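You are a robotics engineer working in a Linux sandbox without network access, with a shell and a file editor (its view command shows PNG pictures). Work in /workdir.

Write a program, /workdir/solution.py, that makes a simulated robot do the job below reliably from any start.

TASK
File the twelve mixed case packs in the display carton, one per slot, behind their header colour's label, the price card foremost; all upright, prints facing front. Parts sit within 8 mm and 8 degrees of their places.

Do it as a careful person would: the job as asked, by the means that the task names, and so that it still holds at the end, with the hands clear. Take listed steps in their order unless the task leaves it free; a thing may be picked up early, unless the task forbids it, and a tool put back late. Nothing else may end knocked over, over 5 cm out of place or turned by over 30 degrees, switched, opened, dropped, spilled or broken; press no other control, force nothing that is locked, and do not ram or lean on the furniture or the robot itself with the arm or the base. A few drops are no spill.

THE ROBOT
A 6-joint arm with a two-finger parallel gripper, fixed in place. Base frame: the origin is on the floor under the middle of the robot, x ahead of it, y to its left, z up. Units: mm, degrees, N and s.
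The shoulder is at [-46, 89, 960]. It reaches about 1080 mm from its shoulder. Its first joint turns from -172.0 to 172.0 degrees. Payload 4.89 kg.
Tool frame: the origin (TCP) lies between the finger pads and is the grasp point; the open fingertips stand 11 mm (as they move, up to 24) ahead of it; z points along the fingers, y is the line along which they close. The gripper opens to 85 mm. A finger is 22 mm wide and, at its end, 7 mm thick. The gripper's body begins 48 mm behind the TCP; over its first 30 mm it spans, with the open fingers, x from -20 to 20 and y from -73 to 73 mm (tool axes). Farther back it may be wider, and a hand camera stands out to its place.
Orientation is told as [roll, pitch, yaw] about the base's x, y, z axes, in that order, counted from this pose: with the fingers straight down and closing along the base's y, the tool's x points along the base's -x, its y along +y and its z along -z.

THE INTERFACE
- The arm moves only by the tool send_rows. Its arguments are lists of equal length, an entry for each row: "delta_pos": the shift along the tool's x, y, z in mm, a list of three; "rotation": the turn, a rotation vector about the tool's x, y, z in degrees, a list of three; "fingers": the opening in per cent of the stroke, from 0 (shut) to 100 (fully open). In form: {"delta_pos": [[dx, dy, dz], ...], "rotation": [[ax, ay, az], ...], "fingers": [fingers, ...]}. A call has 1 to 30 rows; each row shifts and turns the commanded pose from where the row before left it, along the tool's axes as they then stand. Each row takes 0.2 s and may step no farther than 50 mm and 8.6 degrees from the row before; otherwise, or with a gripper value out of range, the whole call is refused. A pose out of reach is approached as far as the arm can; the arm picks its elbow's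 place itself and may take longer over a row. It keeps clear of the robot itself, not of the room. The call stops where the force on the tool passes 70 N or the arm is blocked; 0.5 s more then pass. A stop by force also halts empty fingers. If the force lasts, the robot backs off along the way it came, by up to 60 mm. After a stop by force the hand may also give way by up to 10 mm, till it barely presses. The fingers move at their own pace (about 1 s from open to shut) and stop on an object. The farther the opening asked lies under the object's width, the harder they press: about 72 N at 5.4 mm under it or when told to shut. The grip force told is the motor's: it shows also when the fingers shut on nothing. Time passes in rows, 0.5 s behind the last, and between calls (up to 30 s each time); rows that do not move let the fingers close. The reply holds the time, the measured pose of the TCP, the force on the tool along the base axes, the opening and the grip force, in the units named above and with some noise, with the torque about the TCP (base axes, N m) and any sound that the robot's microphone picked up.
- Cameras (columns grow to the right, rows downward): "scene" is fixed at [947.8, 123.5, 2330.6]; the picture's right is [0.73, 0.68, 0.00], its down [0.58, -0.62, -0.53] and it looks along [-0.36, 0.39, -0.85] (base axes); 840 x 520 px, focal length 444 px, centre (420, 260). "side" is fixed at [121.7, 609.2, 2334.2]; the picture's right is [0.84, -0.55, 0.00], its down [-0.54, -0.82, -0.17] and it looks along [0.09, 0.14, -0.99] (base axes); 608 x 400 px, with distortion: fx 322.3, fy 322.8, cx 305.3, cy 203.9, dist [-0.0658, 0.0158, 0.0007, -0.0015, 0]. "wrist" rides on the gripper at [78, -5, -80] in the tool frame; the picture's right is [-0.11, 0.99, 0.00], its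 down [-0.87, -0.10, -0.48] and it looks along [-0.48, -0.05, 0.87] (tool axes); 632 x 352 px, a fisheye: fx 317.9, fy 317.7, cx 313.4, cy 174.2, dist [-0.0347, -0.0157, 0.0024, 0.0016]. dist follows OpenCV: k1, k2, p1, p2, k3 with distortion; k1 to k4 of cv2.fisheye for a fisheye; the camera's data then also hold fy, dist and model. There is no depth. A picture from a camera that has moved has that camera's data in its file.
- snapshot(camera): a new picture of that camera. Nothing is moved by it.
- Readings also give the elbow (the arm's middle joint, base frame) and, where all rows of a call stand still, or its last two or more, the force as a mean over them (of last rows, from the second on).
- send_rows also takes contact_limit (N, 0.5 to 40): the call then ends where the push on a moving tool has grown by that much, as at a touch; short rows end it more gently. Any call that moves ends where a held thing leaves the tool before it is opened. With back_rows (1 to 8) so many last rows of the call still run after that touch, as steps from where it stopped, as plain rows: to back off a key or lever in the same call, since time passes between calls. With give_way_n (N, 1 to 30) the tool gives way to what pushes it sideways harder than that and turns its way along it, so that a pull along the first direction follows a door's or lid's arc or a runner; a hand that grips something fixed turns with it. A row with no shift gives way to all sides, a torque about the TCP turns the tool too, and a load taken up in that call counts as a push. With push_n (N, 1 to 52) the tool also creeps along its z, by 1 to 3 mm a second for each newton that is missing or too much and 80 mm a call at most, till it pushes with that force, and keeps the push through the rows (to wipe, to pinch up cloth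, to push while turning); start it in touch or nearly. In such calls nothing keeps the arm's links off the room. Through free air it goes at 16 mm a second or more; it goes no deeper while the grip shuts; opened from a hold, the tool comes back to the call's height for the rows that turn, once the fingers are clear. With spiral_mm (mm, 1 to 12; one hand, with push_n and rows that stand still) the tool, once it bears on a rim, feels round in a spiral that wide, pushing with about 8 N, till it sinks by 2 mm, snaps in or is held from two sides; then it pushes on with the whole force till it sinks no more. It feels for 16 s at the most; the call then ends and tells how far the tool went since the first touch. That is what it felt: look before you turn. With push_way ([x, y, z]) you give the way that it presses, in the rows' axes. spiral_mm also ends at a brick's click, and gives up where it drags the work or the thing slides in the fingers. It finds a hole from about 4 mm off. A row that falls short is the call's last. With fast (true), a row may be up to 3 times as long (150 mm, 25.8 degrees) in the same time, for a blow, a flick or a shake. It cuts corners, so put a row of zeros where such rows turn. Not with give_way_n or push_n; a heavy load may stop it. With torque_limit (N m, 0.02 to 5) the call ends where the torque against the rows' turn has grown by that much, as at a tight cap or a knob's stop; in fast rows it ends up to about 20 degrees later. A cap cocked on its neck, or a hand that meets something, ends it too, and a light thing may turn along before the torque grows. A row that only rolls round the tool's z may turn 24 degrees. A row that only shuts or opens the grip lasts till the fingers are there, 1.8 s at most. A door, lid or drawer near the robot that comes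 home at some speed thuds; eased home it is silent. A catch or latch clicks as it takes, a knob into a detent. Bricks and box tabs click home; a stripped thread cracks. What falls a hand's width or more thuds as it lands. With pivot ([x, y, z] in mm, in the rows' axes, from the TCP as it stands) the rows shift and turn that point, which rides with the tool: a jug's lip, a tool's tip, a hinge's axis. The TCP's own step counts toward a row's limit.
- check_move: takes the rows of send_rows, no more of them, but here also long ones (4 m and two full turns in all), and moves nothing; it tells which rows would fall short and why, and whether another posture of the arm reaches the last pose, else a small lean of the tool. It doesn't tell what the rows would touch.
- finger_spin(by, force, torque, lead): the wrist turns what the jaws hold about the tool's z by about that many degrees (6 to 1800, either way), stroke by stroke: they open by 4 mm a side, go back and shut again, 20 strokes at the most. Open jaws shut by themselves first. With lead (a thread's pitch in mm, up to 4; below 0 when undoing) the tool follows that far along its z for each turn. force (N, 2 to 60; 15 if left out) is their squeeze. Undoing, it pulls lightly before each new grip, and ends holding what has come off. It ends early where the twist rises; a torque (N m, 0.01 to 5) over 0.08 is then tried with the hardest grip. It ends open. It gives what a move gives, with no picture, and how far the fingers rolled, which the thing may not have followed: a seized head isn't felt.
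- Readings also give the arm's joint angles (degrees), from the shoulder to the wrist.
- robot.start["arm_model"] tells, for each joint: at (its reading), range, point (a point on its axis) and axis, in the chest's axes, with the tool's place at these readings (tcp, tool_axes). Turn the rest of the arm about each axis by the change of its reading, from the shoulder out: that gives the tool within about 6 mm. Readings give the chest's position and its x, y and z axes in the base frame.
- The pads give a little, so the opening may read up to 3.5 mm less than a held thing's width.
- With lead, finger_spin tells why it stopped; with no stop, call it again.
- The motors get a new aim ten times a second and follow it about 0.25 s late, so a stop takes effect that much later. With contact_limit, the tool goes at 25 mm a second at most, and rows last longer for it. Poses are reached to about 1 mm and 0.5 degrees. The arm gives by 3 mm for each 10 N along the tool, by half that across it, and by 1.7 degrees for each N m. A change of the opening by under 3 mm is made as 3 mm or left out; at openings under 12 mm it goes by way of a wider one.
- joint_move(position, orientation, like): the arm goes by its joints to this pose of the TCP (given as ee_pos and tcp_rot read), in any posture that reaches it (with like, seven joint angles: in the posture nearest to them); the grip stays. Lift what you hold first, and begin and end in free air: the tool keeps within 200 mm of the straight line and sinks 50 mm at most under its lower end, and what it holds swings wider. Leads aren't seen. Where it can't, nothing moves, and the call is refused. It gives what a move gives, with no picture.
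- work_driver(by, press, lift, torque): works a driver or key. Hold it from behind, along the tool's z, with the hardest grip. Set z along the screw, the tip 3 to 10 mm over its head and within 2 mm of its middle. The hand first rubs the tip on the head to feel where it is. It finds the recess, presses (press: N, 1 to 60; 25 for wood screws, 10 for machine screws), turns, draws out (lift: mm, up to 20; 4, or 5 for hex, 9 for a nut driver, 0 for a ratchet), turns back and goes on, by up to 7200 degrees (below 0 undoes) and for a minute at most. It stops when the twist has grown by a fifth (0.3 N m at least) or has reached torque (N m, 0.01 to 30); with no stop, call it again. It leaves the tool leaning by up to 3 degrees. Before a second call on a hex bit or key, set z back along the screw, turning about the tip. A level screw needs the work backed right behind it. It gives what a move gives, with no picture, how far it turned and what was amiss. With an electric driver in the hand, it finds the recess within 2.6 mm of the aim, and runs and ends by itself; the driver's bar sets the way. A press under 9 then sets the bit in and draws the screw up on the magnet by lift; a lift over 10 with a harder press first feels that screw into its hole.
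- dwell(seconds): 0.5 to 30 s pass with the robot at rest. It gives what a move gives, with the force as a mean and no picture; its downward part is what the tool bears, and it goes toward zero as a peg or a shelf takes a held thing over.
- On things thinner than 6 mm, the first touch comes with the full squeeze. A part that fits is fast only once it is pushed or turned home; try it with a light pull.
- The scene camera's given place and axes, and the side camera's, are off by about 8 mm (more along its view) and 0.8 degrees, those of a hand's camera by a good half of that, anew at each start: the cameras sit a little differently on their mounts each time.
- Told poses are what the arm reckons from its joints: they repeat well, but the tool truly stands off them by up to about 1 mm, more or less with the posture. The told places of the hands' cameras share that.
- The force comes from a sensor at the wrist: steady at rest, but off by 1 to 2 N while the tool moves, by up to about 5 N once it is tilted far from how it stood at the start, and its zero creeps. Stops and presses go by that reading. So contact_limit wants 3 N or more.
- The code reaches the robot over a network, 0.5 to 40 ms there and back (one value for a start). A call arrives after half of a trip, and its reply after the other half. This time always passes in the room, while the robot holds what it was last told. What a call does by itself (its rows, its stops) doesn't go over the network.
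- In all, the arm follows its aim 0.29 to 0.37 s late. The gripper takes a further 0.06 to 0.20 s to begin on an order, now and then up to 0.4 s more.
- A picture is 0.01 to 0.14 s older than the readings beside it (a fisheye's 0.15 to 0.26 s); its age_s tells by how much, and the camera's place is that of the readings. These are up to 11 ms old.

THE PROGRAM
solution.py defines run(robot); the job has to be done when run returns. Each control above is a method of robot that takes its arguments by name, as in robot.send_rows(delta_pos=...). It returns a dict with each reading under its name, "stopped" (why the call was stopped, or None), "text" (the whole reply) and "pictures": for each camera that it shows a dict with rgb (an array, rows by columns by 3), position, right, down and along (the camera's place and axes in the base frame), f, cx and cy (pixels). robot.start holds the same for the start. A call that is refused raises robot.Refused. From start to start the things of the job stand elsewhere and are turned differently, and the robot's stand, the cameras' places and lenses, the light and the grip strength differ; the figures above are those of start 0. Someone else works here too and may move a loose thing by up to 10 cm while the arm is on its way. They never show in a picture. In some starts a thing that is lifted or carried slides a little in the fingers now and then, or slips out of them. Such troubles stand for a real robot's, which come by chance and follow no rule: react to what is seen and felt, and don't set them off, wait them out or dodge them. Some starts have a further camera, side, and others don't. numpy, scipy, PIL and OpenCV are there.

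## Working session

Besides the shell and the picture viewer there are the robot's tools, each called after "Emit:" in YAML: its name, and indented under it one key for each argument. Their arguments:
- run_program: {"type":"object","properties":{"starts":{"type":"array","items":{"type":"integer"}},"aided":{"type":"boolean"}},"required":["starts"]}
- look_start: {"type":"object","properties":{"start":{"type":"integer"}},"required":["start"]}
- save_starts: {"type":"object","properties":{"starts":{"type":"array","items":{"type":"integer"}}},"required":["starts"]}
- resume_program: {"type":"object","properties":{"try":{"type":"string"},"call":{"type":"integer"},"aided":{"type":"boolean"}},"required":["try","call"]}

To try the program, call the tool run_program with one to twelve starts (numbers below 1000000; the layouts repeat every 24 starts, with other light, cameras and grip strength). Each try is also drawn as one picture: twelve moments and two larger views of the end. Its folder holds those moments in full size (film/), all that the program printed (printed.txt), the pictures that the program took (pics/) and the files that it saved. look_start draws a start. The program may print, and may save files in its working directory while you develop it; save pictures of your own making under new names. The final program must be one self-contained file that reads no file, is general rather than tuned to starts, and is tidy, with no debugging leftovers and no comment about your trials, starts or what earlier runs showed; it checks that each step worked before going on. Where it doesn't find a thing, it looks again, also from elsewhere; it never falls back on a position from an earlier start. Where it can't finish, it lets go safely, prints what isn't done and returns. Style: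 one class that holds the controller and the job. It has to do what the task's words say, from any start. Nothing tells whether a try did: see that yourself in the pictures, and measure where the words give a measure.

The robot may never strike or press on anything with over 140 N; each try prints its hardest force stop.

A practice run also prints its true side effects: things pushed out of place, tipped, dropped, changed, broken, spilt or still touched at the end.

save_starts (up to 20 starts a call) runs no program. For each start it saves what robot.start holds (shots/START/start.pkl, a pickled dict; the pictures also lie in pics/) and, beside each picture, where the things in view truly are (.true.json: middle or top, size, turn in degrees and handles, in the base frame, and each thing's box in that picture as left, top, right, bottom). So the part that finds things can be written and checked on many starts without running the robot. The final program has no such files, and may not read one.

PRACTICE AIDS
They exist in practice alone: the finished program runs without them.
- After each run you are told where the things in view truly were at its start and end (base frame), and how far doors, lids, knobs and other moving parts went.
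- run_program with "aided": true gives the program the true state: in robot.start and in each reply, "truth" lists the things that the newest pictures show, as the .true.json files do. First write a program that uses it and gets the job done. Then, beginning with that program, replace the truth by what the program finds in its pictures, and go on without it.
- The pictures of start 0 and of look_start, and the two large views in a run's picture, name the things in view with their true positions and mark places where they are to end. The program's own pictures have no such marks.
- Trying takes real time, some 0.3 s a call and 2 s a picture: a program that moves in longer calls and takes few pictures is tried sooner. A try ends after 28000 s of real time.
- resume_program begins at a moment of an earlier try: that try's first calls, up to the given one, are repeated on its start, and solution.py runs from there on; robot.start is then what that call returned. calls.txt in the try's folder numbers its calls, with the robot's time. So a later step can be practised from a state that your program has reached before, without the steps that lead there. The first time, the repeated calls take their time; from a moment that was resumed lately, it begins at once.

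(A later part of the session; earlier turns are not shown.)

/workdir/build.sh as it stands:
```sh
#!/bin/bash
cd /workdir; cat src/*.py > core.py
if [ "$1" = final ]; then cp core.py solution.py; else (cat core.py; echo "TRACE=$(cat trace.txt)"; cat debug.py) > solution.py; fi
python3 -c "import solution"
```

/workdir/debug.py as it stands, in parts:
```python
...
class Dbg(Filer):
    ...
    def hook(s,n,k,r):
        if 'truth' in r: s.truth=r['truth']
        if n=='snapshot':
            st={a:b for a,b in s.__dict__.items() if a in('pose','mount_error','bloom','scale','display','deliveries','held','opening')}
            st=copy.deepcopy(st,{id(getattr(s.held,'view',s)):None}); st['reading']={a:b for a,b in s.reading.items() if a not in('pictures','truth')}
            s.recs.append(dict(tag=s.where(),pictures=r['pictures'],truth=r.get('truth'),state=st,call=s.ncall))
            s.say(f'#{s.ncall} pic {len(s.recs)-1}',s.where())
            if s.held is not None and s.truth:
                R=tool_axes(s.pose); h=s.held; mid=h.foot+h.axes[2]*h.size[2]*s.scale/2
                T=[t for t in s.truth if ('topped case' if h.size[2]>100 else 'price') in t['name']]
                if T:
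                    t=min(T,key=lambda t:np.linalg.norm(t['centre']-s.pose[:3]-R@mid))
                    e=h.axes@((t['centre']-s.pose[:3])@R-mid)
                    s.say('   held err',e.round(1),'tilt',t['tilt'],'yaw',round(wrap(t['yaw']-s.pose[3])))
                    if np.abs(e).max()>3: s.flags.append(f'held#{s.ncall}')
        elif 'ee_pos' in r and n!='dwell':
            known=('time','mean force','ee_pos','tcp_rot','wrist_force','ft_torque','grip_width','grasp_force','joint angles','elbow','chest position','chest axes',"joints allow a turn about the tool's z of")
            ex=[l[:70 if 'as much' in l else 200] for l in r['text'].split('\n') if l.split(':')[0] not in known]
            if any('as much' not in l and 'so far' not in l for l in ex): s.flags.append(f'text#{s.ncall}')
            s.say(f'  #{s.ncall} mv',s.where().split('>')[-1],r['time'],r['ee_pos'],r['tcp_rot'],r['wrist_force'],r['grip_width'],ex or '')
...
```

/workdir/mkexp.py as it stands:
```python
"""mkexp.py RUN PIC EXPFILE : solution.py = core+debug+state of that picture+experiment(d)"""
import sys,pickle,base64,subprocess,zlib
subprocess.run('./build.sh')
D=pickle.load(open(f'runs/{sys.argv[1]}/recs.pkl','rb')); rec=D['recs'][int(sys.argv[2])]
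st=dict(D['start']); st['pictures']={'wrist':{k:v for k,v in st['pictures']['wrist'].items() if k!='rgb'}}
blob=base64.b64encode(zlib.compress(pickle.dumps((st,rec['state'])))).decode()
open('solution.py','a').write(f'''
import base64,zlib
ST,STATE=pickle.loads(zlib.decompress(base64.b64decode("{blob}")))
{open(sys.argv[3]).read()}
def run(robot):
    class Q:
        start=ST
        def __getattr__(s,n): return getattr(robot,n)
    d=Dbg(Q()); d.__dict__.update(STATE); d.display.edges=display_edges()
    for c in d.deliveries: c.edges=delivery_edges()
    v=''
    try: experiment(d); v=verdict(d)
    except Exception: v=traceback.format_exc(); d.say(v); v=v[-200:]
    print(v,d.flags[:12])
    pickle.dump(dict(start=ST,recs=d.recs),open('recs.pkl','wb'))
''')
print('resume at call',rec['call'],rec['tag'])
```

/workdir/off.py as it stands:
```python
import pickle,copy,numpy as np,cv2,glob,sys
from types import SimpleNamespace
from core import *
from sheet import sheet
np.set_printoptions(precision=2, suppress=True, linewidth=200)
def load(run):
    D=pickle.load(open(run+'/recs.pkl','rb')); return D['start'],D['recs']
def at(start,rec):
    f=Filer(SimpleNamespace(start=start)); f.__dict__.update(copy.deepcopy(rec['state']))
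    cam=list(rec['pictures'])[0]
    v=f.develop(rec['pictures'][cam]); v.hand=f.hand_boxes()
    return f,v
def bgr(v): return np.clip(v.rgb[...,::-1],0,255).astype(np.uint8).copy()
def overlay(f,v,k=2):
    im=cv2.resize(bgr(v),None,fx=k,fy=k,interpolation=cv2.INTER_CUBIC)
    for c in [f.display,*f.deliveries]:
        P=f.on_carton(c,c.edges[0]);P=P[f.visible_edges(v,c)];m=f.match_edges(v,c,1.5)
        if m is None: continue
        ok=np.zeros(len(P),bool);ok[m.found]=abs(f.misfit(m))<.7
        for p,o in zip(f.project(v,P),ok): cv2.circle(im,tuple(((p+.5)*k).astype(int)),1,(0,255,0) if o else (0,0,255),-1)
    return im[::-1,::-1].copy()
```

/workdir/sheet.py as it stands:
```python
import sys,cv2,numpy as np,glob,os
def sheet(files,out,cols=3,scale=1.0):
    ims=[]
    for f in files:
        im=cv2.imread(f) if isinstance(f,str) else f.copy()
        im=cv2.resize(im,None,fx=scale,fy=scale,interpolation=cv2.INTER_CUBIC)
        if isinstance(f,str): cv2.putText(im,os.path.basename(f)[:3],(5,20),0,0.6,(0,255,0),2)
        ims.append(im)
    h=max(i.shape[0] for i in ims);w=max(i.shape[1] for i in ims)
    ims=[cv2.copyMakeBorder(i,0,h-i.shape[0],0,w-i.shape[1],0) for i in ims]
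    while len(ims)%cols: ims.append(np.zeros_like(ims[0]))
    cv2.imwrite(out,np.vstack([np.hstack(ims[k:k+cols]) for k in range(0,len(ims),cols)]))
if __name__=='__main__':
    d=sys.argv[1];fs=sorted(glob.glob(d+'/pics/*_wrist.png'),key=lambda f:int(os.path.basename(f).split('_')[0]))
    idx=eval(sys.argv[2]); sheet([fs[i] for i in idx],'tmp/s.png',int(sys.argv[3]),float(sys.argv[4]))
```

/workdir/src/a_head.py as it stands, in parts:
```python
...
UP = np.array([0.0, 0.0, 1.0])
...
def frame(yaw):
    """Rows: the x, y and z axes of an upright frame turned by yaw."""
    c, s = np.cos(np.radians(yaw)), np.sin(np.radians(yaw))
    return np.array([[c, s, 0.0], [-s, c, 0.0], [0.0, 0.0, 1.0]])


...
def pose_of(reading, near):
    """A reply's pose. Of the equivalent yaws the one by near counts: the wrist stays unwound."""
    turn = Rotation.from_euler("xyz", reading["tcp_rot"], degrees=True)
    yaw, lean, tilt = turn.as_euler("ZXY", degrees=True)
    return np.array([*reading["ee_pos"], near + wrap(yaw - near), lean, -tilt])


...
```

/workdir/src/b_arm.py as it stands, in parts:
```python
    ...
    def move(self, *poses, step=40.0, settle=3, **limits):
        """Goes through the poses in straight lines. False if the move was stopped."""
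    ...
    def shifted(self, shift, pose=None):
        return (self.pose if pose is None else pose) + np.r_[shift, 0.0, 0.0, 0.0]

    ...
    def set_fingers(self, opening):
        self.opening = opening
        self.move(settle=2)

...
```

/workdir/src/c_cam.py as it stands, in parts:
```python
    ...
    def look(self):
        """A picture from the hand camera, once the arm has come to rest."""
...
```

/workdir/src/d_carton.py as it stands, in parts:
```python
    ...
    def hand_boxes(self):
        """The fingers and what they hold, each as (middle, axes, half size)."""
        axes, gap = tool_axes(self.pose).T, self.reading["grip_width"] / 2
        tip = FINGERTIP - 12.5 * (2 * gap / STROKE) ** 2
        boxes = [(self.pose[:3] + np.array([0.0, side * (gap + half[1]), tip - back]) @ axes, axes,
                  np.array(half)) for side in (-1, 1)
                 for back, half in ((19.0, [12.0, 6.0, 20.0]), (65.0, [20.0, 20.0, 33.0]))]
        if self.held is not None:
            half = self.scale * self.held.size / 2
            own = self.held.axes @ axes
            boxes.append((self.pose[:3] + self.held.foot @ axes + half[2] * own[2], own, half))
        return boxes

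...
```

Emit:
run_program:
  starts: [2,5,14,15,16,17]
  aided: true

```text
start 2: the program ran to its end; ended at 830 s after 442 calls; force stops 0; side effects: none; picture: runs/014_start2/film.png
truly, at the start (base frame, mm): yellow-topped case pack middle [234.0, 757.0, 866.0], turned 55.0 degrees; teal-topped case pack middle [260.0, 739.0, 866.0], turned 55.0 degrees; pink-topped case pack middle [339.0, 683.0, 866.0], turned 55.0 degrees; pink-topped case pack middle [700.0, 318.0, 866.0], turned -138.0 degrees; yellow-topped case pack middle [786.0, 223.0, 866.0], turned -138.0 degrees; teal-topped case pack middle [313.0, 702.0, 866.0], turned 55.0 degrees; pink-topped case pack middle [721.0, 294.0, 866.0], turned -138.0 degrees; yellow-topped case pack middle [365.0, 665.0, 866.0], turned 55.0 degrees; teal-topped case pack middle [678.0, 341.0, 866.0], turned -138.0 degrees; yellow-topped case pack middle [765.0, 247.0, 866.0], turned -138.0 degrees; teal-topped case pack middle [286.0, 720.0, 866.0], turned 55.0 degrees; pink-topped case pack middle [743.0, 270.0, 866.0], turned -138.0 degrees; price card middle [672.0, 231.0, 797.0], turned -48.0 degrees; delivery carton middle [718.0, 273.0, 777.0], turned -48.0 degrees
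truly, at the end (base frame, mm): yellow-topped case pack middle [467.0, 585.0, 866.0], turned -48.0 degrees; teal-topped case pack middle [557.0, 390.0, 866.0], turned -48.0 degrees; pink-topped case pack middle [513.0, 489.0, 866.0], turned -48.0 degrees; pink-topped case pack middle [558.0, 528.0, 866.0], turned -48.0 degrees; yellow-topped case pack middle [422.0, 546.0, 866.0], turned -48.0 degrees; teal-topped case pack middle [599.0, 427.0, 865.0], turned -48.0 degrees; pink-topped case pack middle [537.0, 509.0, 866.0], turned -48.0 degrees; yellow-topped case pack middle [487.0, 602.0, 866.0], turned -48.0 degrees; teal-topped case pack middle [627.0, 452.0, 866.0], turned -48.0 degrees; yellow-topped case pack middle [444.0, 565.0, 866.0], turned -48.0 degrees; teal-topped case pack middle [583.0, 413.0, 865.0], turned -48.0 degrees; pink-topped case pack middle [489.0, 466.0, 866.0], turned -48.0 degrees; price card middle [471.0, 450.0, 797.0], turned -48.0 degrees; display carton middle [517.0, 491.0, 777.0], turned -48.0 degrees; delivery carton middle [292.0, 695.0, 777.0], turned -35.0 degrees
All packs and the card are filed.
VERDICT OK 13 worst 5.0 [] ['held#247', 'h5#253', 'held#340', 'h4#345']

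start 5: the program ran to its end; ended at 3050 s after 1701 calls; force stops 0; side effects: pack d1 was pushed out of place; sleeve was pushed out of place; case row a was pushed out of place; picture: runs/014_start5/film.png
truly, at the start (base frame, mm): yellow-topped case pack middle [228.0, 764.0, 876.0], turned 45.0 degrees; teal-topped case pack middle [177.0, 815.0, 876.0], turned 45.0 degrees; pink-topped case pack middle [767.0, 306.0, 876.0], turned -133.0 degrees; pink-topped case pack middle [151.0, 842.0, 876.0], turned 45.0 degrees; yellow-topped case pack middle [202.0, 789.0, 876.0], turned 45.0 degrees; teal-topped case pack middle [684.0, 381.0, 876.0], turned -132.0 degrees; pink-topped case pack middle [281.0, 711.0, 876.0], turned 45.0 degrees; yellow-topped case pack middle [658.0, 404.0, 876.0], turned -132.0 degrees; teal-topped case pack middle [255.0, 737.0, 876.0], turned 45.0 degrees; yellow-topped case pack middle [739.0, 330.0, 876.0], turned -132.0 degrees; teal-topped case pack middle [712.0, 355.0, 876.0], turned -132.0 degrees; pink-topped case pack middle [631.0, 428.0, 876.0], turned -132.0 degrees; price card middle [641.0, 298.0, 798.0], turned -42.0 degrees
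truly, at the end (base frame, mm): yellow-topped case pack middle [141.0, 818.0, 876.0], turned 40.0 degrees; teal-topped case pack middle [97.0, 871.0, 876.0], turned 40.0 degrees; pink-topped case pack middle [766.0, 307.0, 876.0], turned -132.0 degrees; pink-topped case pack middle [74.0, 899.0, 876.0], turned 40.0 degrees; yellow-topped case pack middle [124.0, 838.0, 876.0], turned 40.0 degrees; teal-topped case pack middle [666.0, 711.0, 876.0], turned -9.0 degrees; pink-topped case pack middle [544.0, 707.0, 876.0], turned -9.0 degrees; yellow-topped case pack middle [438.0, 759.0, 876.0], turned -9.0 degrees; teal-topped case pack middle [171.0, 782.0, 876.0], turned 40.0 degrees; yellow-topped case pack middle [746.0, 325.0, 876.0], turned -132.0 degrees; teal-topped case pack middle [716.0, 663.0, 860.0], turned -59.0 degrees; pink-topped case pack middle [551.0, 729.0, 876.0], turned -9.0 degrees; price card middle [529.0, 605.0, 798.0], turned -9.0 degrees; delivery carton middle [117.0, 816.0, 775.0], turned -50.0 degrees
Not filed: a yellow pack, a teal pack, a yellow pack, a pink pack, a teal pack, a yellow pack, a pink pack, a teal pack.
VERDICT BAD 0 worst 0.0 [('yello', 300, 55, 3), ('teal-', 591, 55, 0), ('pink-', 391, -117, 2), ('pink-', 506, 55, 0)] ['locate#492', 'h50#498', 'locate#501', 'h53#505', 'locate#508', 'h52#513', 'locate#516', 'h50#520', 'locate#523', 'h51#528', 'locate#531', 'h53#535']

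start 14: the program ran to its end; ended at 832 s after 435 calls; force stops 0; side effects: none; picture: runs/014_start14/film.png
truly, at the start (base frame, mm): yellow-topped case pack middle [752.0, 338.0, 864.0], turned -141.0 degrees; teal-topped case pack middle [667.0, 444.0, 864.0], turned -141.0 degrees; pink-topped case pack middle [231.0, 808.0, 864.0], turned 35.0 degrees; pink-topped case pack middle [709.0, 391.0, 864.0], turned -141.0 degrees; yellow-topped case pack middle [730.0, 365.0, 864.0], turned -141.0 degrees; teal-topped case pack middle [290.0, 725.0, 864.0], turned 35.0 degrees; pink-topped case pack middle [250.0, 781.0, 864.0], turned 35.0 degrees; yellow-topped case pack middle [688.0, 418.0, 864.0], turned -141.0 degrees; teal-topped case pack middle [270.0, 753.0, 864.0], turned 35.0 degrees; yellow-topped case pack middle [211.0, 836.0, 864.0], turned 35.0 degrees; teal-topped case pack middle [772.0, 312.0, 864.0], turned -141.0 degrees; pink-topped case pack middle [191.0, 864.0, 864.0], turned 35.0 degrees; price card middle [652.0, 329.0, 792.0], turned -51.0 degrees; display carton middle [463.0, 586.0, 771.0], turned -54.0 degrees
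truly, at the end (base frame, mm): yellow-topped case pack middle [370.0, 650.0, 864.0], turned -54.0 degrees; teal-topped case pack middle [575.0, 533.0, 864.0], turned -54.0 degrees; pink-topped case pack middle [459.0, 583.0, 864.0], turned -54.0 degrees; pink-topped case pack middle [506.0, 616.0, 864.0], turned -54.0 degrees; yellow-topped case pack middle [422.0, 689.0, 864.0], turned -54.0 degrees; teal-topped case pack middle [549.0, 514.0, 864.0], turned -54.0 degrees; pink-topped case pack middle [480.0, 597.0, 864.0], turned -54.0 degrees; yellow-topped case pack middle [447.0, 707.0, 864.0], turned -54.0 degrees; teal-topped case pack middle [523.0, 495.0, 864.0], turned -54.0 degrees; yellow-topped case pack middle [395.0, 669.0, 864.0], turned -54.0 degrees; teal-topped case pack middle [494.0, 472.0, 864.0], turned -54.0 degrees; pink-topped case pack middle [428.0, 561.0, 864.0], turned -54.0 degrees; price card middle [411.0, 547.0, 792.0], turned -54.0 degrees; display carton middle [464.0, 586.0, 771.0], turned -54.0 degrees
All packs and the card are filed.
VERDICT OK 13 worst 5.2 [] []

start 15: the program ran to its end; ended at 926 s after 501 calls; force stops 0; side effects: none; picture: runs/014_start15/film.png
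truly, at the start (base frame, mm): yellow-topped case pack middle [155.0, 864.0, 863.0], turned 55.0 degrees; teal-topped case pack middle [268.0, 784.0, 863.0], turned 55.0 degrees; pink-topped case pack middle [738.0, 379.0, 863.0], turned -133.0 degrees; pink-topped case pack middle [291.0, 767.0, 863.0], turned 55.0 degrees; yellow-topped case pack middle [209.0, 826.0, 863.0], turned 55.0 degrees; teal-topped case pack middle [236.0, 806.0, 863.0], turned 55.0 degrees; pink-topped case pack middle [669.0, 444.0, 863.0], turned -133.0 degrees; yellow-topped case pack middle [645.0, 467.0, 863.0], turned -133.0 degrees; teal-topped case pack middle [718.0, 398.0, 863.0], turned -133.0 degrees; yellow-topped case pack middle [767.0, 352.0, 863.0], turned -133.0 degrees; teal-topped case pack middle [186.0, 842.0, 863.0], turned 55.0 degrees; pink-topped case pack middle [690.0, 425.0, 863.0], turned -133.0 degrees; price card middle [647.0, 351.0, 791.0], turned -43.0 degrees; display carton middle [437.0, 578.0, 770.0], turned -50.0 degrees; delivery carton middle [692.0, 399.0, 770.0], turned -43.0 degrees
truly, at the end (base frame, mm): yellow-topped case pack middle [359.0, 652.0, 863.0], turned -50.0 degrees; teal-topped case pack middle [526.0, 514.0, 863.0], turned -50.0 degrees; pink-topped case pack middle [409.0, 555.0, 863.0], turned -50.0 degrees; pink-topped case pack middle [428.0, 571.0, 863.0], turned -50.0 degrees; yellow-topped case pack middle [387.0, 678.0, 863.0], turned -50.0 degrees; teal-topped case pack middle [502.0, 493.0, 863.0], turned -50.0 degrees; pink-topped case pack middle [481.0, 616.0, 863.0], turned -50.0 degrees; yellow-topped case pack middle [413.0, 699.0, 863.0], turned -50.0 degrees; teal-topped case pack middle [550.0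, 534.0, 863.0], turned -50.0 degrees; yellow-topped case pack middle [339.0, 636.0, 863.0], turned -50.0 degrees; teal-topped case pack middle [475.0, 470.0, 863.0], turned -50.0 degrees; pink-topped case pack middle [456.0, 596.0, 863.0], turned -50.0 degrees; price card middle [388.0, 536.0, 791.0], turned -49.0 degrees; display carton middle [437.0, 579.0, 770.0], turned -50.0 degrees; delivery carton middle [215.0, 800.0, 770.0], turned -35.0 degrees
All packs and the card are filed.
VERDICT OK 13 worst 4.3 [] ['h49#80', 'h52#89', 'locate#457']

start 16: the program ran to its end; ended at 930 s after 518 calls; force stops 0; side effects: none; picture: runs/014_start16/film.png
truly, at the start (base frame, mm): yellow-topped case pack middle [288.0, 764.0, 863.0], turned 43.0 degrees; teal-topped case pack middle [353.0, 695.0, 863.0], turned 43.0 degrees; pink-topped case pack middle [335.0, 714.0, 863.0], turned 43.0 degrees; pink-topped case pack middle [820.0, 302.0, 863.0], turned 44.0 degrees; yellow-topped case pack middle [886.0, 234.0, 863.0], turned 44.0 degrees; teal-topped case pack middle [374.0, 672.0, 863.0], turned 43.0 degrees; pink-topped case pack middle [865.0, 255.0, 863.0], turned -136.0 degrees; yellow-topped case pack middle [309.0, 741.0, 863.0], turned -137.0 degrees; teal-topped case pack middle [777.0, 345.0, 863.0], turned -136.0 degrees; yellow-topped case pack middle [394.0, 650.0, 863.0], turned 43.0 degrees; teal-topped case pack middle [799.0, 323.0, 863.0], turned -136.0 degrees; pink-topped case pack middle [847.0, 273.0, 863.0], turned 44.0 degrees; price card middle [778.0, 233.0, 796.0], turned -46.0 degrees; display carton middle [557.0, 467.0, 776.0], turned -57.0 degrees
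truly, at the end (base frame, mm): yellow-topped case pack middle [500.0, 549.0, 863.0], turned -57.0 degrees; teal-topped case pack middle [577.0, 360.0, 863.0], turned -57.0 degrees; pink-topped case pack middle [555.0, 465.0, 863.0], turned -57.0 degrees; pink-topped case pack middle [603.0, 496.0, 863.0], turned -57.0 degrees; yellow-topped case pack middle [474.0, 532.0, 863.0], turned -57.0 degrees; teal-topped case pack middle [608.0, 380.0, 863.0], turned -57.0 degrees; pink-topped case pack middle [523.0, 445.0, 863.0], turned -57.0 degrees; yellow-topped case pack middle [524.0, 565.0, 863.0], turned -57.0 degrees; teal-topped case pack middle [655.0, 411.0, 863.0], turned -57.0 degrees; yellow-topped case pack middle [547.0, 580.0, 863.0], turned -57.0 degrees; teal-topped case pack middle [635.0, 396.0, 863.0], turned -57.0 degrees; pink-topped case pack middle [578.0, 480.0, 863.0], turned -57.0 degrees; price card middle [506.0, 434.0, 796.0], turned -57.0 degrees; display carton middle [557.0, 467.0, 776.0], turned -57.0 degrees; delivery carton middle [332.0, 693.0, 776.0], turned -47.0 degrees
truly, parts that move: sealer time dial turns from -45 (shut) to 45 (open) degrees: -19.9 at the start, -19.9 to -19.9 on the way, -19.9 at the end
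All packs and the card are filed.
VERDICT OK 13 worst 4.4 [] ['held#490', 'held#493', 'h67#495', 'h56#503']

start 17: the program ran to its end; ended at 1007 s after 532 calls; force stops 0; side effects: none; picture: runs/014_start17/film.png
truly, at the start (base frame, mm): yellow-topped case pack middle [227.0, 805.0, 874.0], turned 40.0 degrees; teal-topped case pack middle [249.0, 778.0, 874.0], turned 40.0 degrees; pink-topped case pack middle [809.0, 239.0, 874.0], turned -136.0 degrees; pink-topped case pack middle [293.0, 725.0, 874.0], turned 40.0 degrees; yellow-topped case pack middle [688.0, 362.0, 874.0], turned 44.0 degrees; teal-topped case pack middle [717.0, 333.0, 874.0], turned -136.0 degrees; pink-topped case pack middle [765.0, 283.0, 874.0], turned 44.0 degrees; yellow-topped case pack middle [337.0, 672.0, 874.0], turned 40.0 degrees; teal-topped case pack middle [276.0, 746.0, 874.0], turned 40.0 degrees; yellow-topped case pack middle [737.0, 313.0, 874.0], turned 44.0 degrees; teal-topped case pack middle [785.0, 263.0, 874.0], turned -135.0 degrees; pink-topped case pack middle [315.0, 699.0, 874.0], turned -140.0 degrees; price card middle [690.0, 238.0, 800.0], turned -46.0 degrees; delivery carton middle [738.0, 285.0, 778.0], turned -45.0 degrees; display carton middle [515.0, 515.0, 778.0], turned -36.0 degrees
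truly, at the end (base frame, mm): yellow-topped case pack middle [399.0, 544.0, 874.0], turned -36.0 degrees; teal-topped case pack middle [602.0, 448.0, 873.0], turned -36.0 degrees; pink-topped case pack middle [493.0, 480.0, 874.0], turned -36.0 degrees; pink-topped case pack middle [513.0, 513.0, 873.0], turned -36.0 degrees; yellow-topped case pack middle [460.0, 629.0, 874.0], turned -36.0 degrees; teal-topped case pack middle [640.0, 495.0, 874.0], turned -36.0 degrees; pink-topped case pack middle [551.0, 565.0, 873.0], turned -36.0 degrees; yellow-topped case pack middle [424.0, 578.0, 873.0], turned -36.0 degrees; teal-topped case pack middle [624.0, 472.0, 873.0], turned -36.0 degrees; yellow-topped case pack middle [442.0, 605.0, 873.0], turned -36.0 degrees; teal-topped case pack middle [579.0, 412.0, 874.0], turned -36.0 degrees; pink-topped case pack middle [534.0, 538.0, 873.0], turned -36.0 degrees; price card middle [476.0, 460.0, 800.0], turned -36.0 degrees; display carton middle [515.0, 515.0, 778.0], turned -36.0 degrees
All packs and the card are filed.
VERDICT OK 13 worst 6.0 [] ['h51#355', 'locate#505', 'h48#509', 'locate#512', 'h52#517', 'locate#520']
```

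```bash
cd /workdir && n=$(grep -n "^#492" runs/014_start5/log.txt | cut -d: -f1); grep -n "LOWER\|grip \|held err\|-> inspect" runs/014_start5/log.txt | awk -F: -v n=$n '$1<n' | cut -c1-110 | head -70
```

```text
46:   -> inspect [(0.0, -66.3, 'card')] None
56:   -> inspect [(0.0, -66.3, 'card')] ('card', 0.0)
61:   -> inspect [(-85.0, 17.5, None)] ('pink', 180.0)
83:   grip 2.0 44.2 tilt 0
85:   held err [-0.8 -0.1  0.6] tilt 0 yaw 180
90:   held err [-0.3  0.2  0.6] tilt 0 yaw -180
95:   held err [-0.9  0.2 -0.1] tilt 0 yaw -180
102:   LOWER (0.0, 55.5) along 0.0 skew 0.0 h 0.2
110:   -> inspect [(0.0, 55.5, 'pink')] ('pink', 0.0)
115:   -> inspect [(-51.0, 17.5, None)] ('yellow', 180.0)
162:   -> inspect [(-51.0, 17.5, None)] ('yellow', 180.0)
170:   grip 2.0 44.3 tilt 0
172:   held err [-1.   0.1  0.6] tilt 0 yaw 180
177:   held err [-1.2 -0.2 -1. ] tilt 1 yaw 180
182:   held err [-0.6  0.4 -1.1] tilt 0 yaw -180
192:   LOWER (-108.0, 55.5) along 0.0 skew 0.0 h 1.5
200:   -> inspect [(-108.0, 55.5, 'yellow')] ('yellow', 0.0)
205:   -> inspect [(-17.0, 17.5, None)] ('teal', 180.0)
247:   -> inspect [(-17.0, 17.5, None)] ('teal', 180.0)
255:   grip 2.0 44.4 tilt 0
257:   held err [-0.8  0.2  0.6] tilt 0 yaw 180
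262:   held err [-1.3 -0.1 -2.5] tilt 0 yaw -180
267:   held err [-0.7 -0.3 -2.4] tilt 0 yaw -180
274:   LOWER (108.0, 55.5) along 0.0 skew 0.0 h 2.2
282:   -> inspect [(108.0, 55.5, 'teal')] ('teal', 0.0)
287:   -> inspect [(17.0, 17.5, None)] ('teal', 180.0)
330:   -> inspect [(17.0, 17.5, None)] ('teal', 180.0)
338:   grip 2.0 44.4 tilt 0
340:   held err [-0.7 -0.6  0.6] tilt 0 yaw 180
345:   held err [-0.4  0.1  0.5] tilt 0 yaw -180
350:   held err [-0.9  0.   0.7] tilt 0 yaw 180
360:   LOWER (108.0, 23.5) along 0.0 skew 0.0 h 0.1
379:   -> inspect [(108.0, 23.5, 'teal')] None
383:   -> inspect [(0.0, -66.3, 'card')] ('card', 0.0)
391:   grip 3.2 46.6 tilt 0
393:   held err [ 0.1 -0.9  0.6] tilt 1 yaw 0
398:   held err [ 0.  -0.   0.1] tilt 1 yaw 0
403:   held err [-0.7 -0.1  0.6] tilt 1 yaw 0
410:   LOWER (0.0, -66.0) along 0.0 skew 0.0 h -0.2
417:   -> inspect [(0.0, -66.0, 'card')] ('card', 0.0)
422:   -> inspect [(85.0, 17.5, None)] ('pink', 0.0)
468:   -> inspect [(85.0, 17.5, None)] ('pink', 0.0)
508:   grip 2.0 43.9 tilt 0
510:   held err [-0.7  0.8  1.1] tilt 1 yaw 0
515:   held err [-0.2  0.1  0.6] tilt 0 yaw 0
520:   held err [0.2 0.2 0.9] tilt 0 yaw 0
528:   LOWER (0.0, 23.5) along 0.0 skew 0.0 h -0.2
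536:   -> inspect [(0.0, 23.5, 'pink')] ('pink', 0.0)
541:   -> inspect [(51.0, 17.5, None)] ('teal', 0.0)
566:   grip 2.0 44.6 tilt 0
568:   held err [0.1 0.3 0.6] tilt 0 yaw 0
573:   held err [-0.1  0.5 -0.2] tilt 0 yaw 0
```

View /workdir/runs/014_start5/film.png

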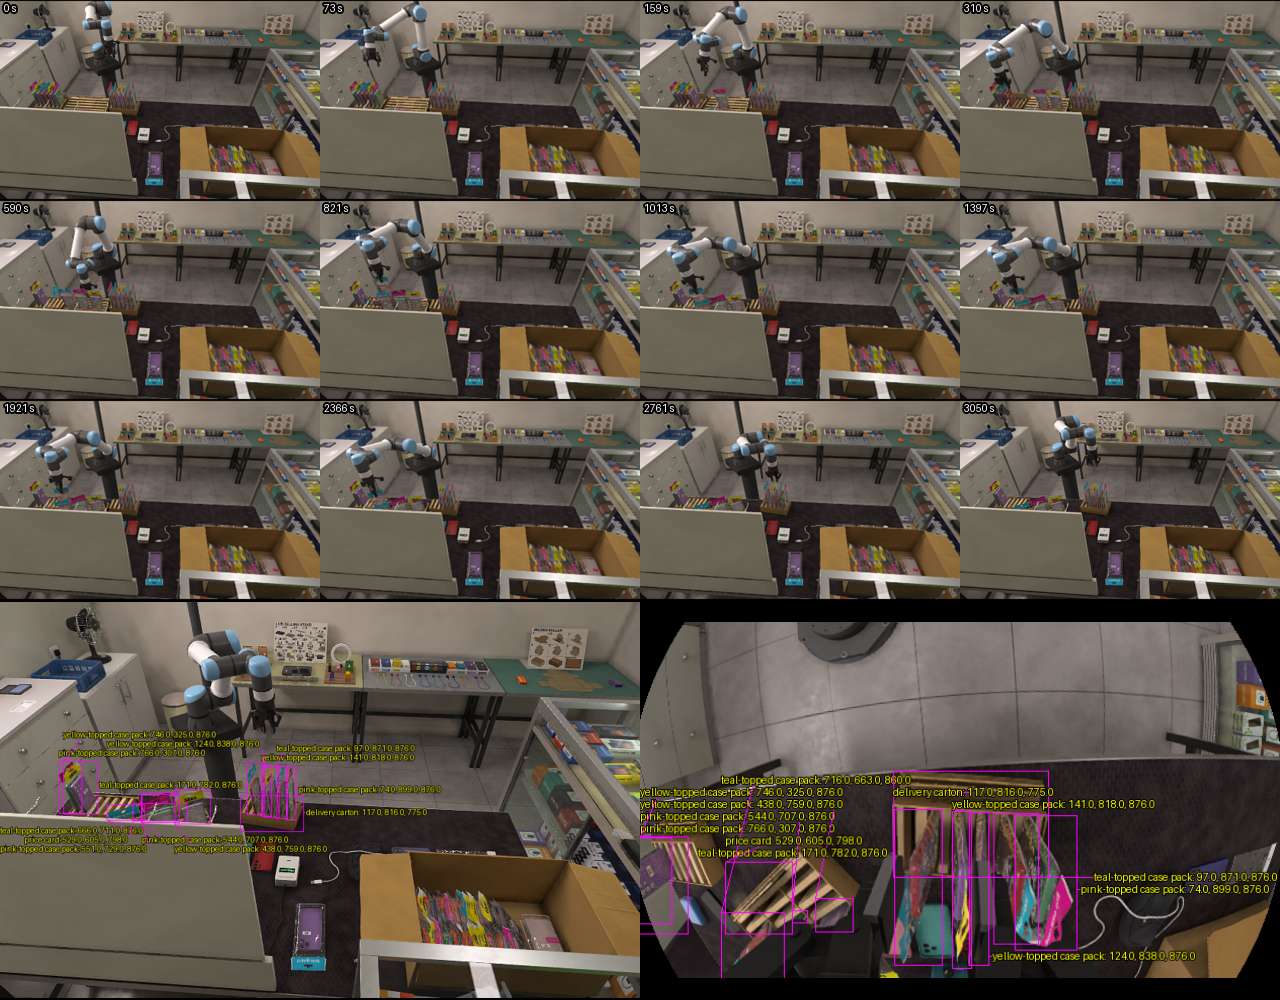

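```bash
cd /workdir && sed -n '116,160p;361,379p' runs/014_start5/log.txt | grep -v " mv " | cut -c1-150; grep -h "shares \['read_pack" runs/014_start5/log.txt | head -24 | cut -c24-80 | tr '\n' ' '; grep CAL runs/014_start5/log.txt
```

```text
#102 pic 25 file>grasp
   search del 0.69 moved [-0.2 -0.   0.   0.1] err [ 0.8  1.6 -0.7  0.3] 2nd 0.61
#109 pic 26 file>grasp
   search del 0.7 moved [ 0.  -0.2  0.  -0. ] err [ 0.9  1.4 -0.7  0.3] 2nd 0.62
#119 pic 27 file>grasp
   search del 0.71 moved [0.  0.3 0.  0. ] err [ 0.7  1.7 -0.7  0.3] 2nd 0.6
#126 pic 28 file>grasp
   search del 0.69 moved [-0.1 -0.4  0.  -0. ] err [ 0.9  1.3 -0.7  0.3] 2nd 0.6
#133 pic 29 file>grasp
   search del 0.69 moved [ 0.   0.1  0.  -0. ] err [ 0.8  1.4 -0.7  0.3] 2nd 0.59
   -> grasp [(-51.0, 17.5, None)] False
#143 pic 30 file>inspect>read_pack
   shares ['read_pack'] {'yellow': 0.83, 'teal': 0.0, 'pink': 0.0}
   -> insert [(108.0, 23.5, 'teal')] True
#311 pic 59 file>inspect>read_pack
   shares ['read_pack'] {'yellow': 0.0, 'teal': 0.16, 'pink': 0.06}
   face pack 0.93 1064 true None
#314 pic 60 file>inspect>find_carton
   search dis 0.88 moved [ 0.9  1.4  0.  -0.1] err [-0.1  1.9 -0.7  0.3] 2nd 0.58
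#317 pic 61 file>inspect>read_pack
   shares ['read_pack'] {'yellow': 0.0, 'teal': 0.23, 'pink': 0.03}
   face pack 0.92 1064 true None
#320 pic 62 file>inspect>read_pack
   shares ['read_pack'] {'yellow': 0.0, 'teal': 0.08, 'pink': 0.03}
   face pack 0.94 1064 true None
   -> inspect [(108.0, 23.5, 'teal')] None
 {'yellow': 0.04, 'teal': 0.0, 'pink': 0.74}  {'yellow': 0.0, 'teal': 0.0, 'pink': 0.84}  {'yellow': 0.82, 'teal': 0.0, 'pink': 0.0}  {'yellow': 0.83, 'teal': 0.0, 'pink': 0.0}  {'yellow': 0.88, 'teal': 0.0, 'pink': 0.0}  {'yellow': 0.0, 'teal': 0.62, 'pink': 0.0}  {'yellow': 0.0, 'teal': 0.62, 'pink': 0.0}  {'yellow': 0.0, 'teal': 0.78, 'pink': 0.0}  {'yellow': 0.0, 'teal': 0.56, 'pink': 0.0}  {'yellow': 0.0, 'teal': 0.53, 'pink': 0.0}  {'yellow': 0.0, 'teal': 0.16, 'pink': 0.06}  {'yellow': 0.0, 'teal': 0.23, 'pink': 0.03}  {'yellow': 0.0, 'teal': 0.08, 'pink': 0.03}  {'yellow': 0.0, 'teal': 0.01, 'pink': 0.75}  {'yellow': 0.0, 'teal': 0.01, 'pink': 0.76}  {'yellow': 0.0, 'teal': 0.0, 'pink': 0.83}  {'yellow': 0.06, 'teal': 0.69, 'pink': 0.0}  {'yellow': 0.02, 'teal': 0.7, 'pink': 0.0}  {'yellow': 0.0, 'teal': 0.67, 'pink': 0.0}  {'yellow': 0.01, 'teal': 0.69, 'pink': 0.0}  {'yellow': 0.03, 'teal': 0.77, 'pink': 0.0}  {'yellow': 0.02, 'teal': 0.04, 'pink': 0.0}  {'yellow': 0.12, 'teal': 0.02, 'pink': 0.0}  {'yellow': 0.01, 'teal': 0.04, 'pink': 0.0} CAL True [ 3.03 -0.39  4.72 -0.17  0.72 -0.89] 1.08312836525542 [456.3  563.82 743.25 -41.82] err [-0.3  0.8 -0.7  0.2] [[354.0, 172.0, 61.0]] [0.17, 0.16, 0.18, 0.17, 0.15, 0.17]
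```

```bash
cd /workdir && sed -n '118,134p;352,365p' runs/014_start5/log.txt | cut -c1-175; python3 - <<'EOF'
from off import *
st,R=load('runs/014_start5')
ims=[]
for i in (58,59,60,61):
    f,v=at(st,R[i]); ims.append(bgr(v)[::-1,::-1])
    print([(t['name'][:4],t['centre'],t['tilt'],t['yaw']) for t in R[i]['truth'] if 'teal-' in t['name']][:4])
cv2.imwrite('tmp/a.png',np.vstack([np.hstack(ims[:2]),np.hstack(ims[2:])]))
EOF
```

```text
   search del 0.69 moved [-0.2 -0.   0.   0.1] err [ 0.8  1.6 -0.7  0.3] 2nd 0.61
  #103 mv send 166.2 [660.7, 402.3, 1044.0] [-0.1, 0.1, 48.4] [-0.1, -0.5, -0.4] 29.6 
  #104 mv send 168.0 [661.0, 402.5, 1032.2] [-0.1, 0.0, 48.4] [-0.2, 0.0, 0.1] 29.6 
  #105 mv send 172.2 [661.7, 403.0, 986.4] [0.2, 0.1, 48.0] [0.7, -0.3, -0.1] 29.6 ['stopped in row 18: the force on the tool changed by as much as was ask']
  #106 mv send 173.3 [661.1, 401.8, 1044.7] [0.2, 0.0, 48.0] [0.2, -0.1, -0.8] 29.6 
  #107 mv send 174.6 [653.6, 390.0, 1043.7] [0.0, 8.8, 48.3] [-0.2, 0.2, -0.6] 29.6 
#109 pic 26 file>grasp
   search del 0.7 moved [ 0.  -0.2  0.  -0. ] err [ 0.9  1.4 -0.7  0.3] 2nd 0.62
  #110 mv send 177.4 [657.8, 403.9, 1044.5] [-0.1, -0.1, 48.3] [-0.5, -0.2, 0.2] 29.6 
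  #111 mv send 179.2 [659.6, 404.2, 1031.2] [-0.1, 0.1, 48.3] [0.0, -0.4, -0.3] 29.6 
  #112 mv send 180.5 [659.6, 404.2, 1031.3] [-0.1, 0.1, 48.3] [0.4, -0.6, -0.2] 29.6 
  #113 mv send 181.8 [658.5, 404.1, 1031.2] [-0.1, 0.1, 48.3] [0.0, -0.1, 0.1] 29.6 
  #114 mv send 183.1 [658.9, 404.7, 1031.1] [-0.1, 0.1, 48.3] [-0.2, -0.2, -0.1] 29.6 
  #115 mv send 184.6 [658.9, 404.8, 1024.8] [-0.1, 0.1, 48.3] [0.0, -0.2, 0.1] 29.6 ['stopped in row 5: the force on the tool changed by as much as was aske']
  #116 mv send 185.5 [658.4, 404.3, 1044.1] [-0.1, 0.1, 48.3] [-0.4, -0.3, -0.5] 29.6 
  #117 mv send 186.8 [653.6, 388.5, 1043.9] [0.3, 9.1, 48.3] [-0.4, 0.0, -0.1] 29.6 
#119 pic 27 file>grasp
  #299 mv send 493.9 [560.5, 503.8, 1082.6] [0.0, -0.2, 138.4] [-0.4, 0.0, -0.6] 2.0 
  #300 mv send 500.6 [560.4, 504.4, 1044.0] [0.0, 0.3, 138.4] [-0.1, -0.2, 0.1] 2.0 
  #301 mv send 501.6 [560.6, 504.4, 1042.2] [0.0, 0.3, 138.4] [-0.3, 0.0, 0.0] 2.0 
  #302 mv send 502.9 [560.6, 504.4, 1042.3] [0.0, 0.3, 138.4] [-0.3, 0.3, -0.1] 2.0 
  #303 mv send 504.2 [559.6, 504.9, 1042.2] [0.0, 0.3, 138.4] [-0.3, -0.2, -0.2] 2.0 
  #304 mv send 505.5 [559.6, 504.9, 1042.2] [0.0, 0.3, 138.4] [-0.5, 0.0, -0.3] 2.0 
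  #305 mv send 511.2 [560.4, 504.5, 1022.7] [0.0, 0.3, 138.4] [-0.1, -0.2, 0.0] 2.0 
  #306 mv send 517.1 [560.6, 504.6, 978.8] [0.0, 0.2, 138.5] [-0.4, 0.1, 1.0] 2.0 ['stopped in row 26: the force on the tool changed by as much as was ask']
   LOWER (108.0, 23.5) along 0.0 skew 0.0 h 0.1
   -> insert [(108.0, 23.5, 'teal')] True
  #307 mv send 518.4 [560.6, 504.6, 978.8] [0.0, 0.2, 138.5] [-0.1, 0.2, 0.0] 15.9 
  #308 mv send 519.7 [560.0, 504.1, 1043.8] [0.0, 0.2, 138.5] [-0.3, -0.1, -1.0] 15.9 
  #309 mv send 523.3 [504.0, 436.3, 1058.9] [0.2, -13.3, 48.2] [0.4, -0.1, -0.7] 85.3 
#311 pic 59 file>inspect>read_pack
[('teal', [177.0, 815.0, 876.0], 2, 45.0), ('teal', [585.0, 531.0, 876.0], 1, -42.0), ('teal', [255.0, 737.0, 876.0], 3, 45.0), ('teal', [561.0, 506.0, 980.0], 0, -42.0)]
[('teal', [177.0, 815.0, 876.0], 2, 45.0), ('teal', [586.0, 532.0, 876.0], 2, -42.0), ('teal', [255.0, 737.0, 876.0], 3, 45.0), ('teal', [571.0, 430.0, 862.0], 73, -5.0)]
[('teal', [177.0, 815.0, 876.0], 2, 45.0), ('teal', [586.0, 532.0, 876.0], 2, -42.0), ('teal', [255.0, 737.0, 876.0], 3, 45.0), ('teal', [571.0, 430.0, 862.0], 73, -5.0)]
[('teal', [177.0, 815.0, 876.0], 2, 45.0), ('teal', [586.0, 532.0, 876.0], 2, -42.0), ('teal', [255.0, 737.0, 876.0], 3, 45.0), ('teal', [571.0, 430.0, 862.0], 73, -5.0)]
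```

View /workdir/tmp/a.png

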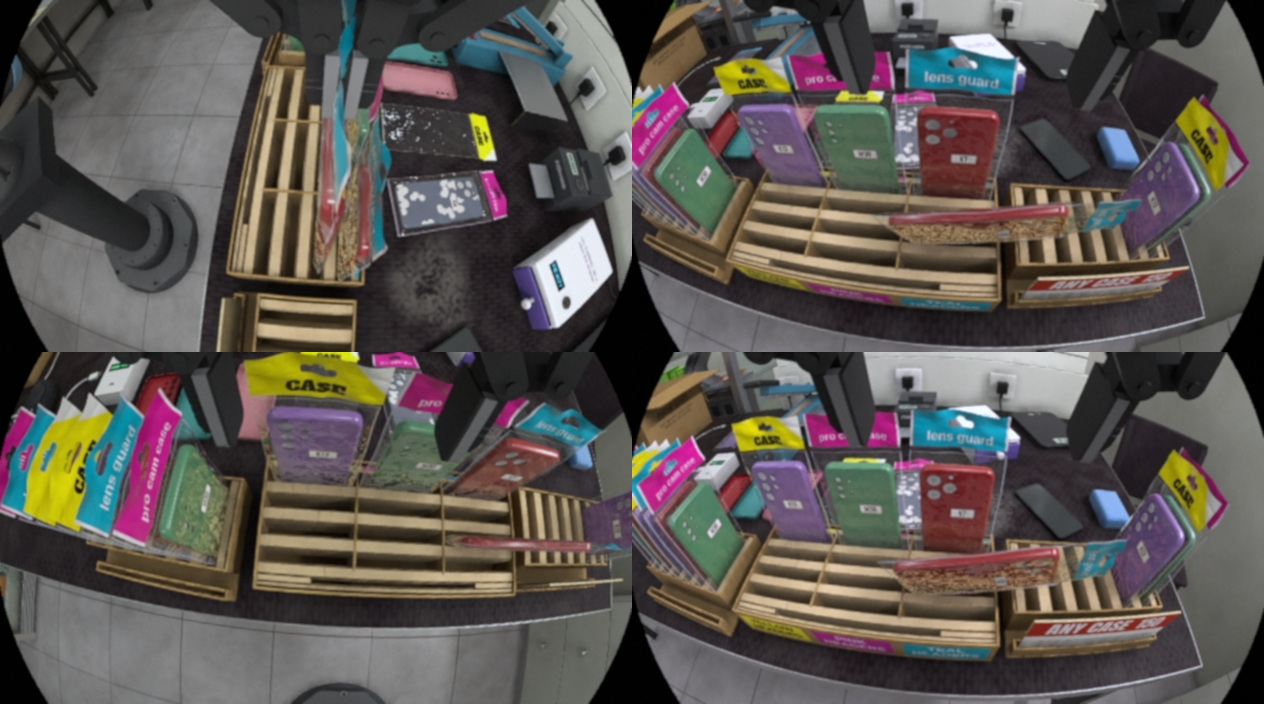

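```bash
cd /workdir && sed -n '305,310p' runs/014_start5/calls.txt | cut -c1-200; cat > x2.py <<'EOF'
def experiment(d):
    d.reading=d.robot.dwell(seconds=.5); d.pose=pose_of(d.reading,d.pose[3])
    def rep(tag):
        d.look(); t=min([t for t in d.truth if 'topped' in t['name']],key=lambda t:np.hypot(*(t['centre']-d.pose[:3])[:2]))
        print(tag,d.pose[:3],d.reading['grip_width'],d.reading['grasp_force'],d.reading['wrist_force'],t['centre'],t['tilt'])
    rep('seated')
    d.set_fingers(16.0); d.held=None; rep('open')
    for k in range(3):
        d.move(d.shifted(UP*20),step=30,settle=0); rep('up')
EOF
python3 mkexp.py 014_start5 58 x2.py
```

```text
305 511.2 s send_rows
306 517.1 s send_rows
307 518.4 s send_rows
308 519.7 s send_rows
309 523.3 s send_rows
310 524.3 s dwell
resume at call 298 file>transfer>insert>lower>lower
```

Emit:
resume_program:
  try: "014_start5"
  call: 306
  aided: true

```text
start 5: the program ran to its end; ended at 529 s after 17 calls; force stops 0; side effects: filed b5 is still touched; picture: runs/015_start5/film.png
truly, at the start (base frame, mm): yellow-topped case pack middle [228.0, 764.0, 876.0], turned 45.0 degrees; teal-topped case pack middle [177.0, 815.0, 876.0], turned 45.0 degrees; pink-topped case pack middle [767.0, 306.0, 876.0], turned -133.0 degrees; pink-topped case pack middle [151.0, 842.0, 876.0], turned 45.0 degrees; yellow-topped case pack middle [202.0, 789.0, 876.0], turned 45.0 degrees; teal-topped case pack middle [684.0, 381.0, 876.0], turned -132.0 degrees; pink-topped case pack middle [281.0, 711.0, 876.0], turned 45.0 degrees; yellow-topped case pack middle [658.0, 404.0, 876.0], turned -132.0 degrees; teal-topped case pack middle [255.0, 737.0, 876.0], turned 45.0 degrees; yellow-topped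 case pack middle [739.0, 330.0, 876.0], turned -132.0 degrees; teal-topped case pack middle [712.0, 355.0, 876.0], turned -132.0 degrees; pink-topped case pack middle [631.0, 428.0, 876.0], turned -132.0 degrees; price card middle [641.0, 298.0, 798.0], turned -42.0 degrees
truly, at the end (base frame, mm): yellow-topped case pack middle [228.0, 764.0, 876.0], turned 45.0 degrees; teal-topped case pack middle [177.0, 815.0, 876.0], turned 45.0 degrees; pink-topped case pack middle [766.0, 307.0, 876.0], turned -133.0 degrees; pink-topped case pack middle [151.0, 842.0, 876.0], turned 45.0 degrees; yellow-topped case pack middle [202.0, 789.0, 876.0], turned 45.0 degrees; teal-topped case pack middle [586.0, 532.0, 876.0], turned -42.0 degrees; pink-topped case pack middle [281.0, 711.0, 876.0], turned 45.0 degrees; yellow-topped case pack middle [413.0, 687.0, 876.0], turned -42.0 degrees; teal-topped case pack middle [255.0, 737.0, 876.0], turned 45.0 degrees; yellow-topped case pack middle [746.0, 325.0, 876.0], turned -132.0 degrees; teal-topped case pack middle [559.0, 500.0, 935.0], turned -42.0 degrees; pink-topped case pack middle [499.0, 608.0, 876.0], turned -42.0 degrees; price card middle [641.0, 298.0, 798.0], turned -42.0 degrees; display carton middle [456.0, 563.0, 775.0], turned -42.0 degrees; delivery carton middle [688.0, 351.0, 775.0], turned -42.0 degrees; packed phone case middle [649.0, 725.0, 750.0], turned -33.0 degrees
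seated [560.7 504.8 978.9] 2.0 44.1 [-0.3, 0.2, 0.1] [561.0, 504.0, 876.0] 0
open [560.7 504.8 978.9] 15.9 0.1 [-0.3, 0.0, 0.2] [559.0, 501.0, 876.0] 2
up [560.5 504.7 998.5] 15.9 0.0 [-0.1, -0.4, -0.5] [559.0, 500.0, 895.0] 2
up [ 560.7  504.6 1018.2] 15.9 0.1 [0.0, -0.2, -1.1] [559.0, 500.0, 914.0] 1
up [ 560.5  504.7 1038.6] 15.9 0.1 [-0.5, -0.1, -0.8] [559.0, 500.0, 935.0] 1
VERDICT BAD 3 worst 4.2 [('yello', 186, 87, 2), ('teal-', 492, 87, 2), ('pink-', 403, -91, 2), ('pink-', 413, 87, 1)] []
```

```bash
cd /workdir && python3 - <<'EOF'
import pickle,cv2,numpy as np
D=pickle.load(open('runs/015_start5/recs.pkl','rb'))
ims=[cv2.resize(r['pictures']['wrist']['rgb'][::-1,::-1,::-1][:170,250:450],None,fx=3,fy=3,interpolation=cv2.INTER_CUBIC) for r in (D['recs'][0],D['recs'][3])]
cv2.imwrite('tmp/a.png',cv2.convertScaleAbs(np.hstack(ims),alpha=1.5))
EOF
```

```text
(no output)
```

View /workdir/tmp/a.png

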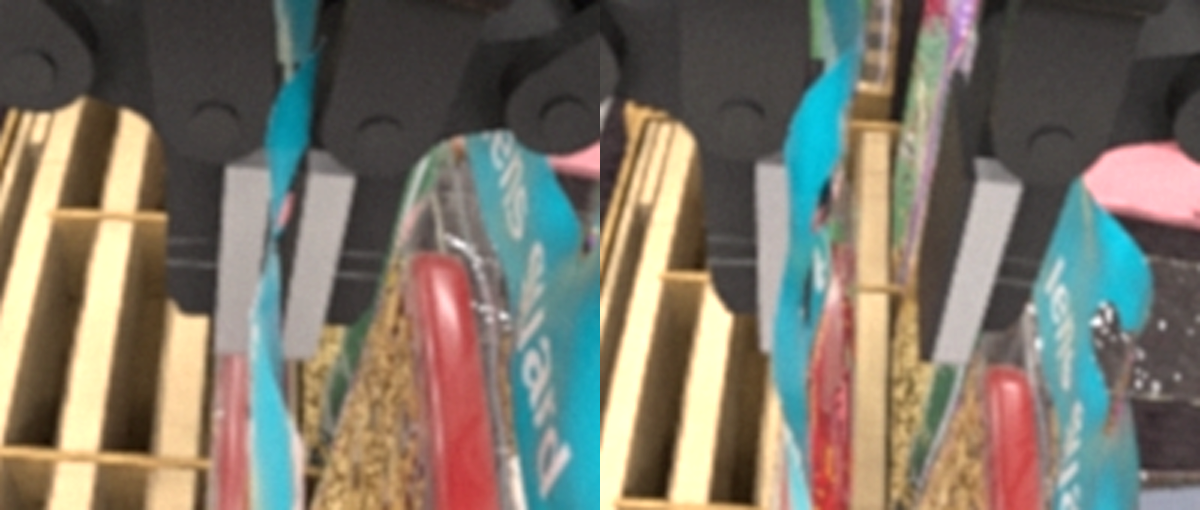

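```bash
cd /workdir && cat > x2.py <<'EOF'
def experiment(d):
    d.reading=d.robot.dwell(seconds=.5); d.pose=pose_of(d.reading,d.pose[3]); p0=d.pose.copy()
    def rep(tag):
        d.look(); t=min([t for t in d.truth if 'topped' in t['name']],key=lambda t:np.hypot(*(t['centre']-d.pose[:3])[:2]))
        print(tag,(d.pose-p0)[2].round(),d.reading['grip_width'],d.reading['wrist_force'],(frame(-42)@(t['centre']-p0[:3])).round(),t['tilt'],t['yaw'])
    d.set_fingers(16.0); d.held=None
    d.move(d.shifted(UP*20),step=30,settle=0); rep('up')
    for o in (20,24,28):
        d.set_fingers(o); rep('open')
    for dz in (0,4,8,12):
        d.set_fingers(20); d.move(d.shifted(UP*dz,p0),contact_limit=4); d.set_fingers(0); d.set_fingers(16); d.move(d.shifted(UP*20),step=30,settle=0); rep(f'dz{dz}')
EOF
python3 mkexp.py 014_start5 58 x2.py
```

```text
resume at call 298 file>transfer>insert>lower>lower
```

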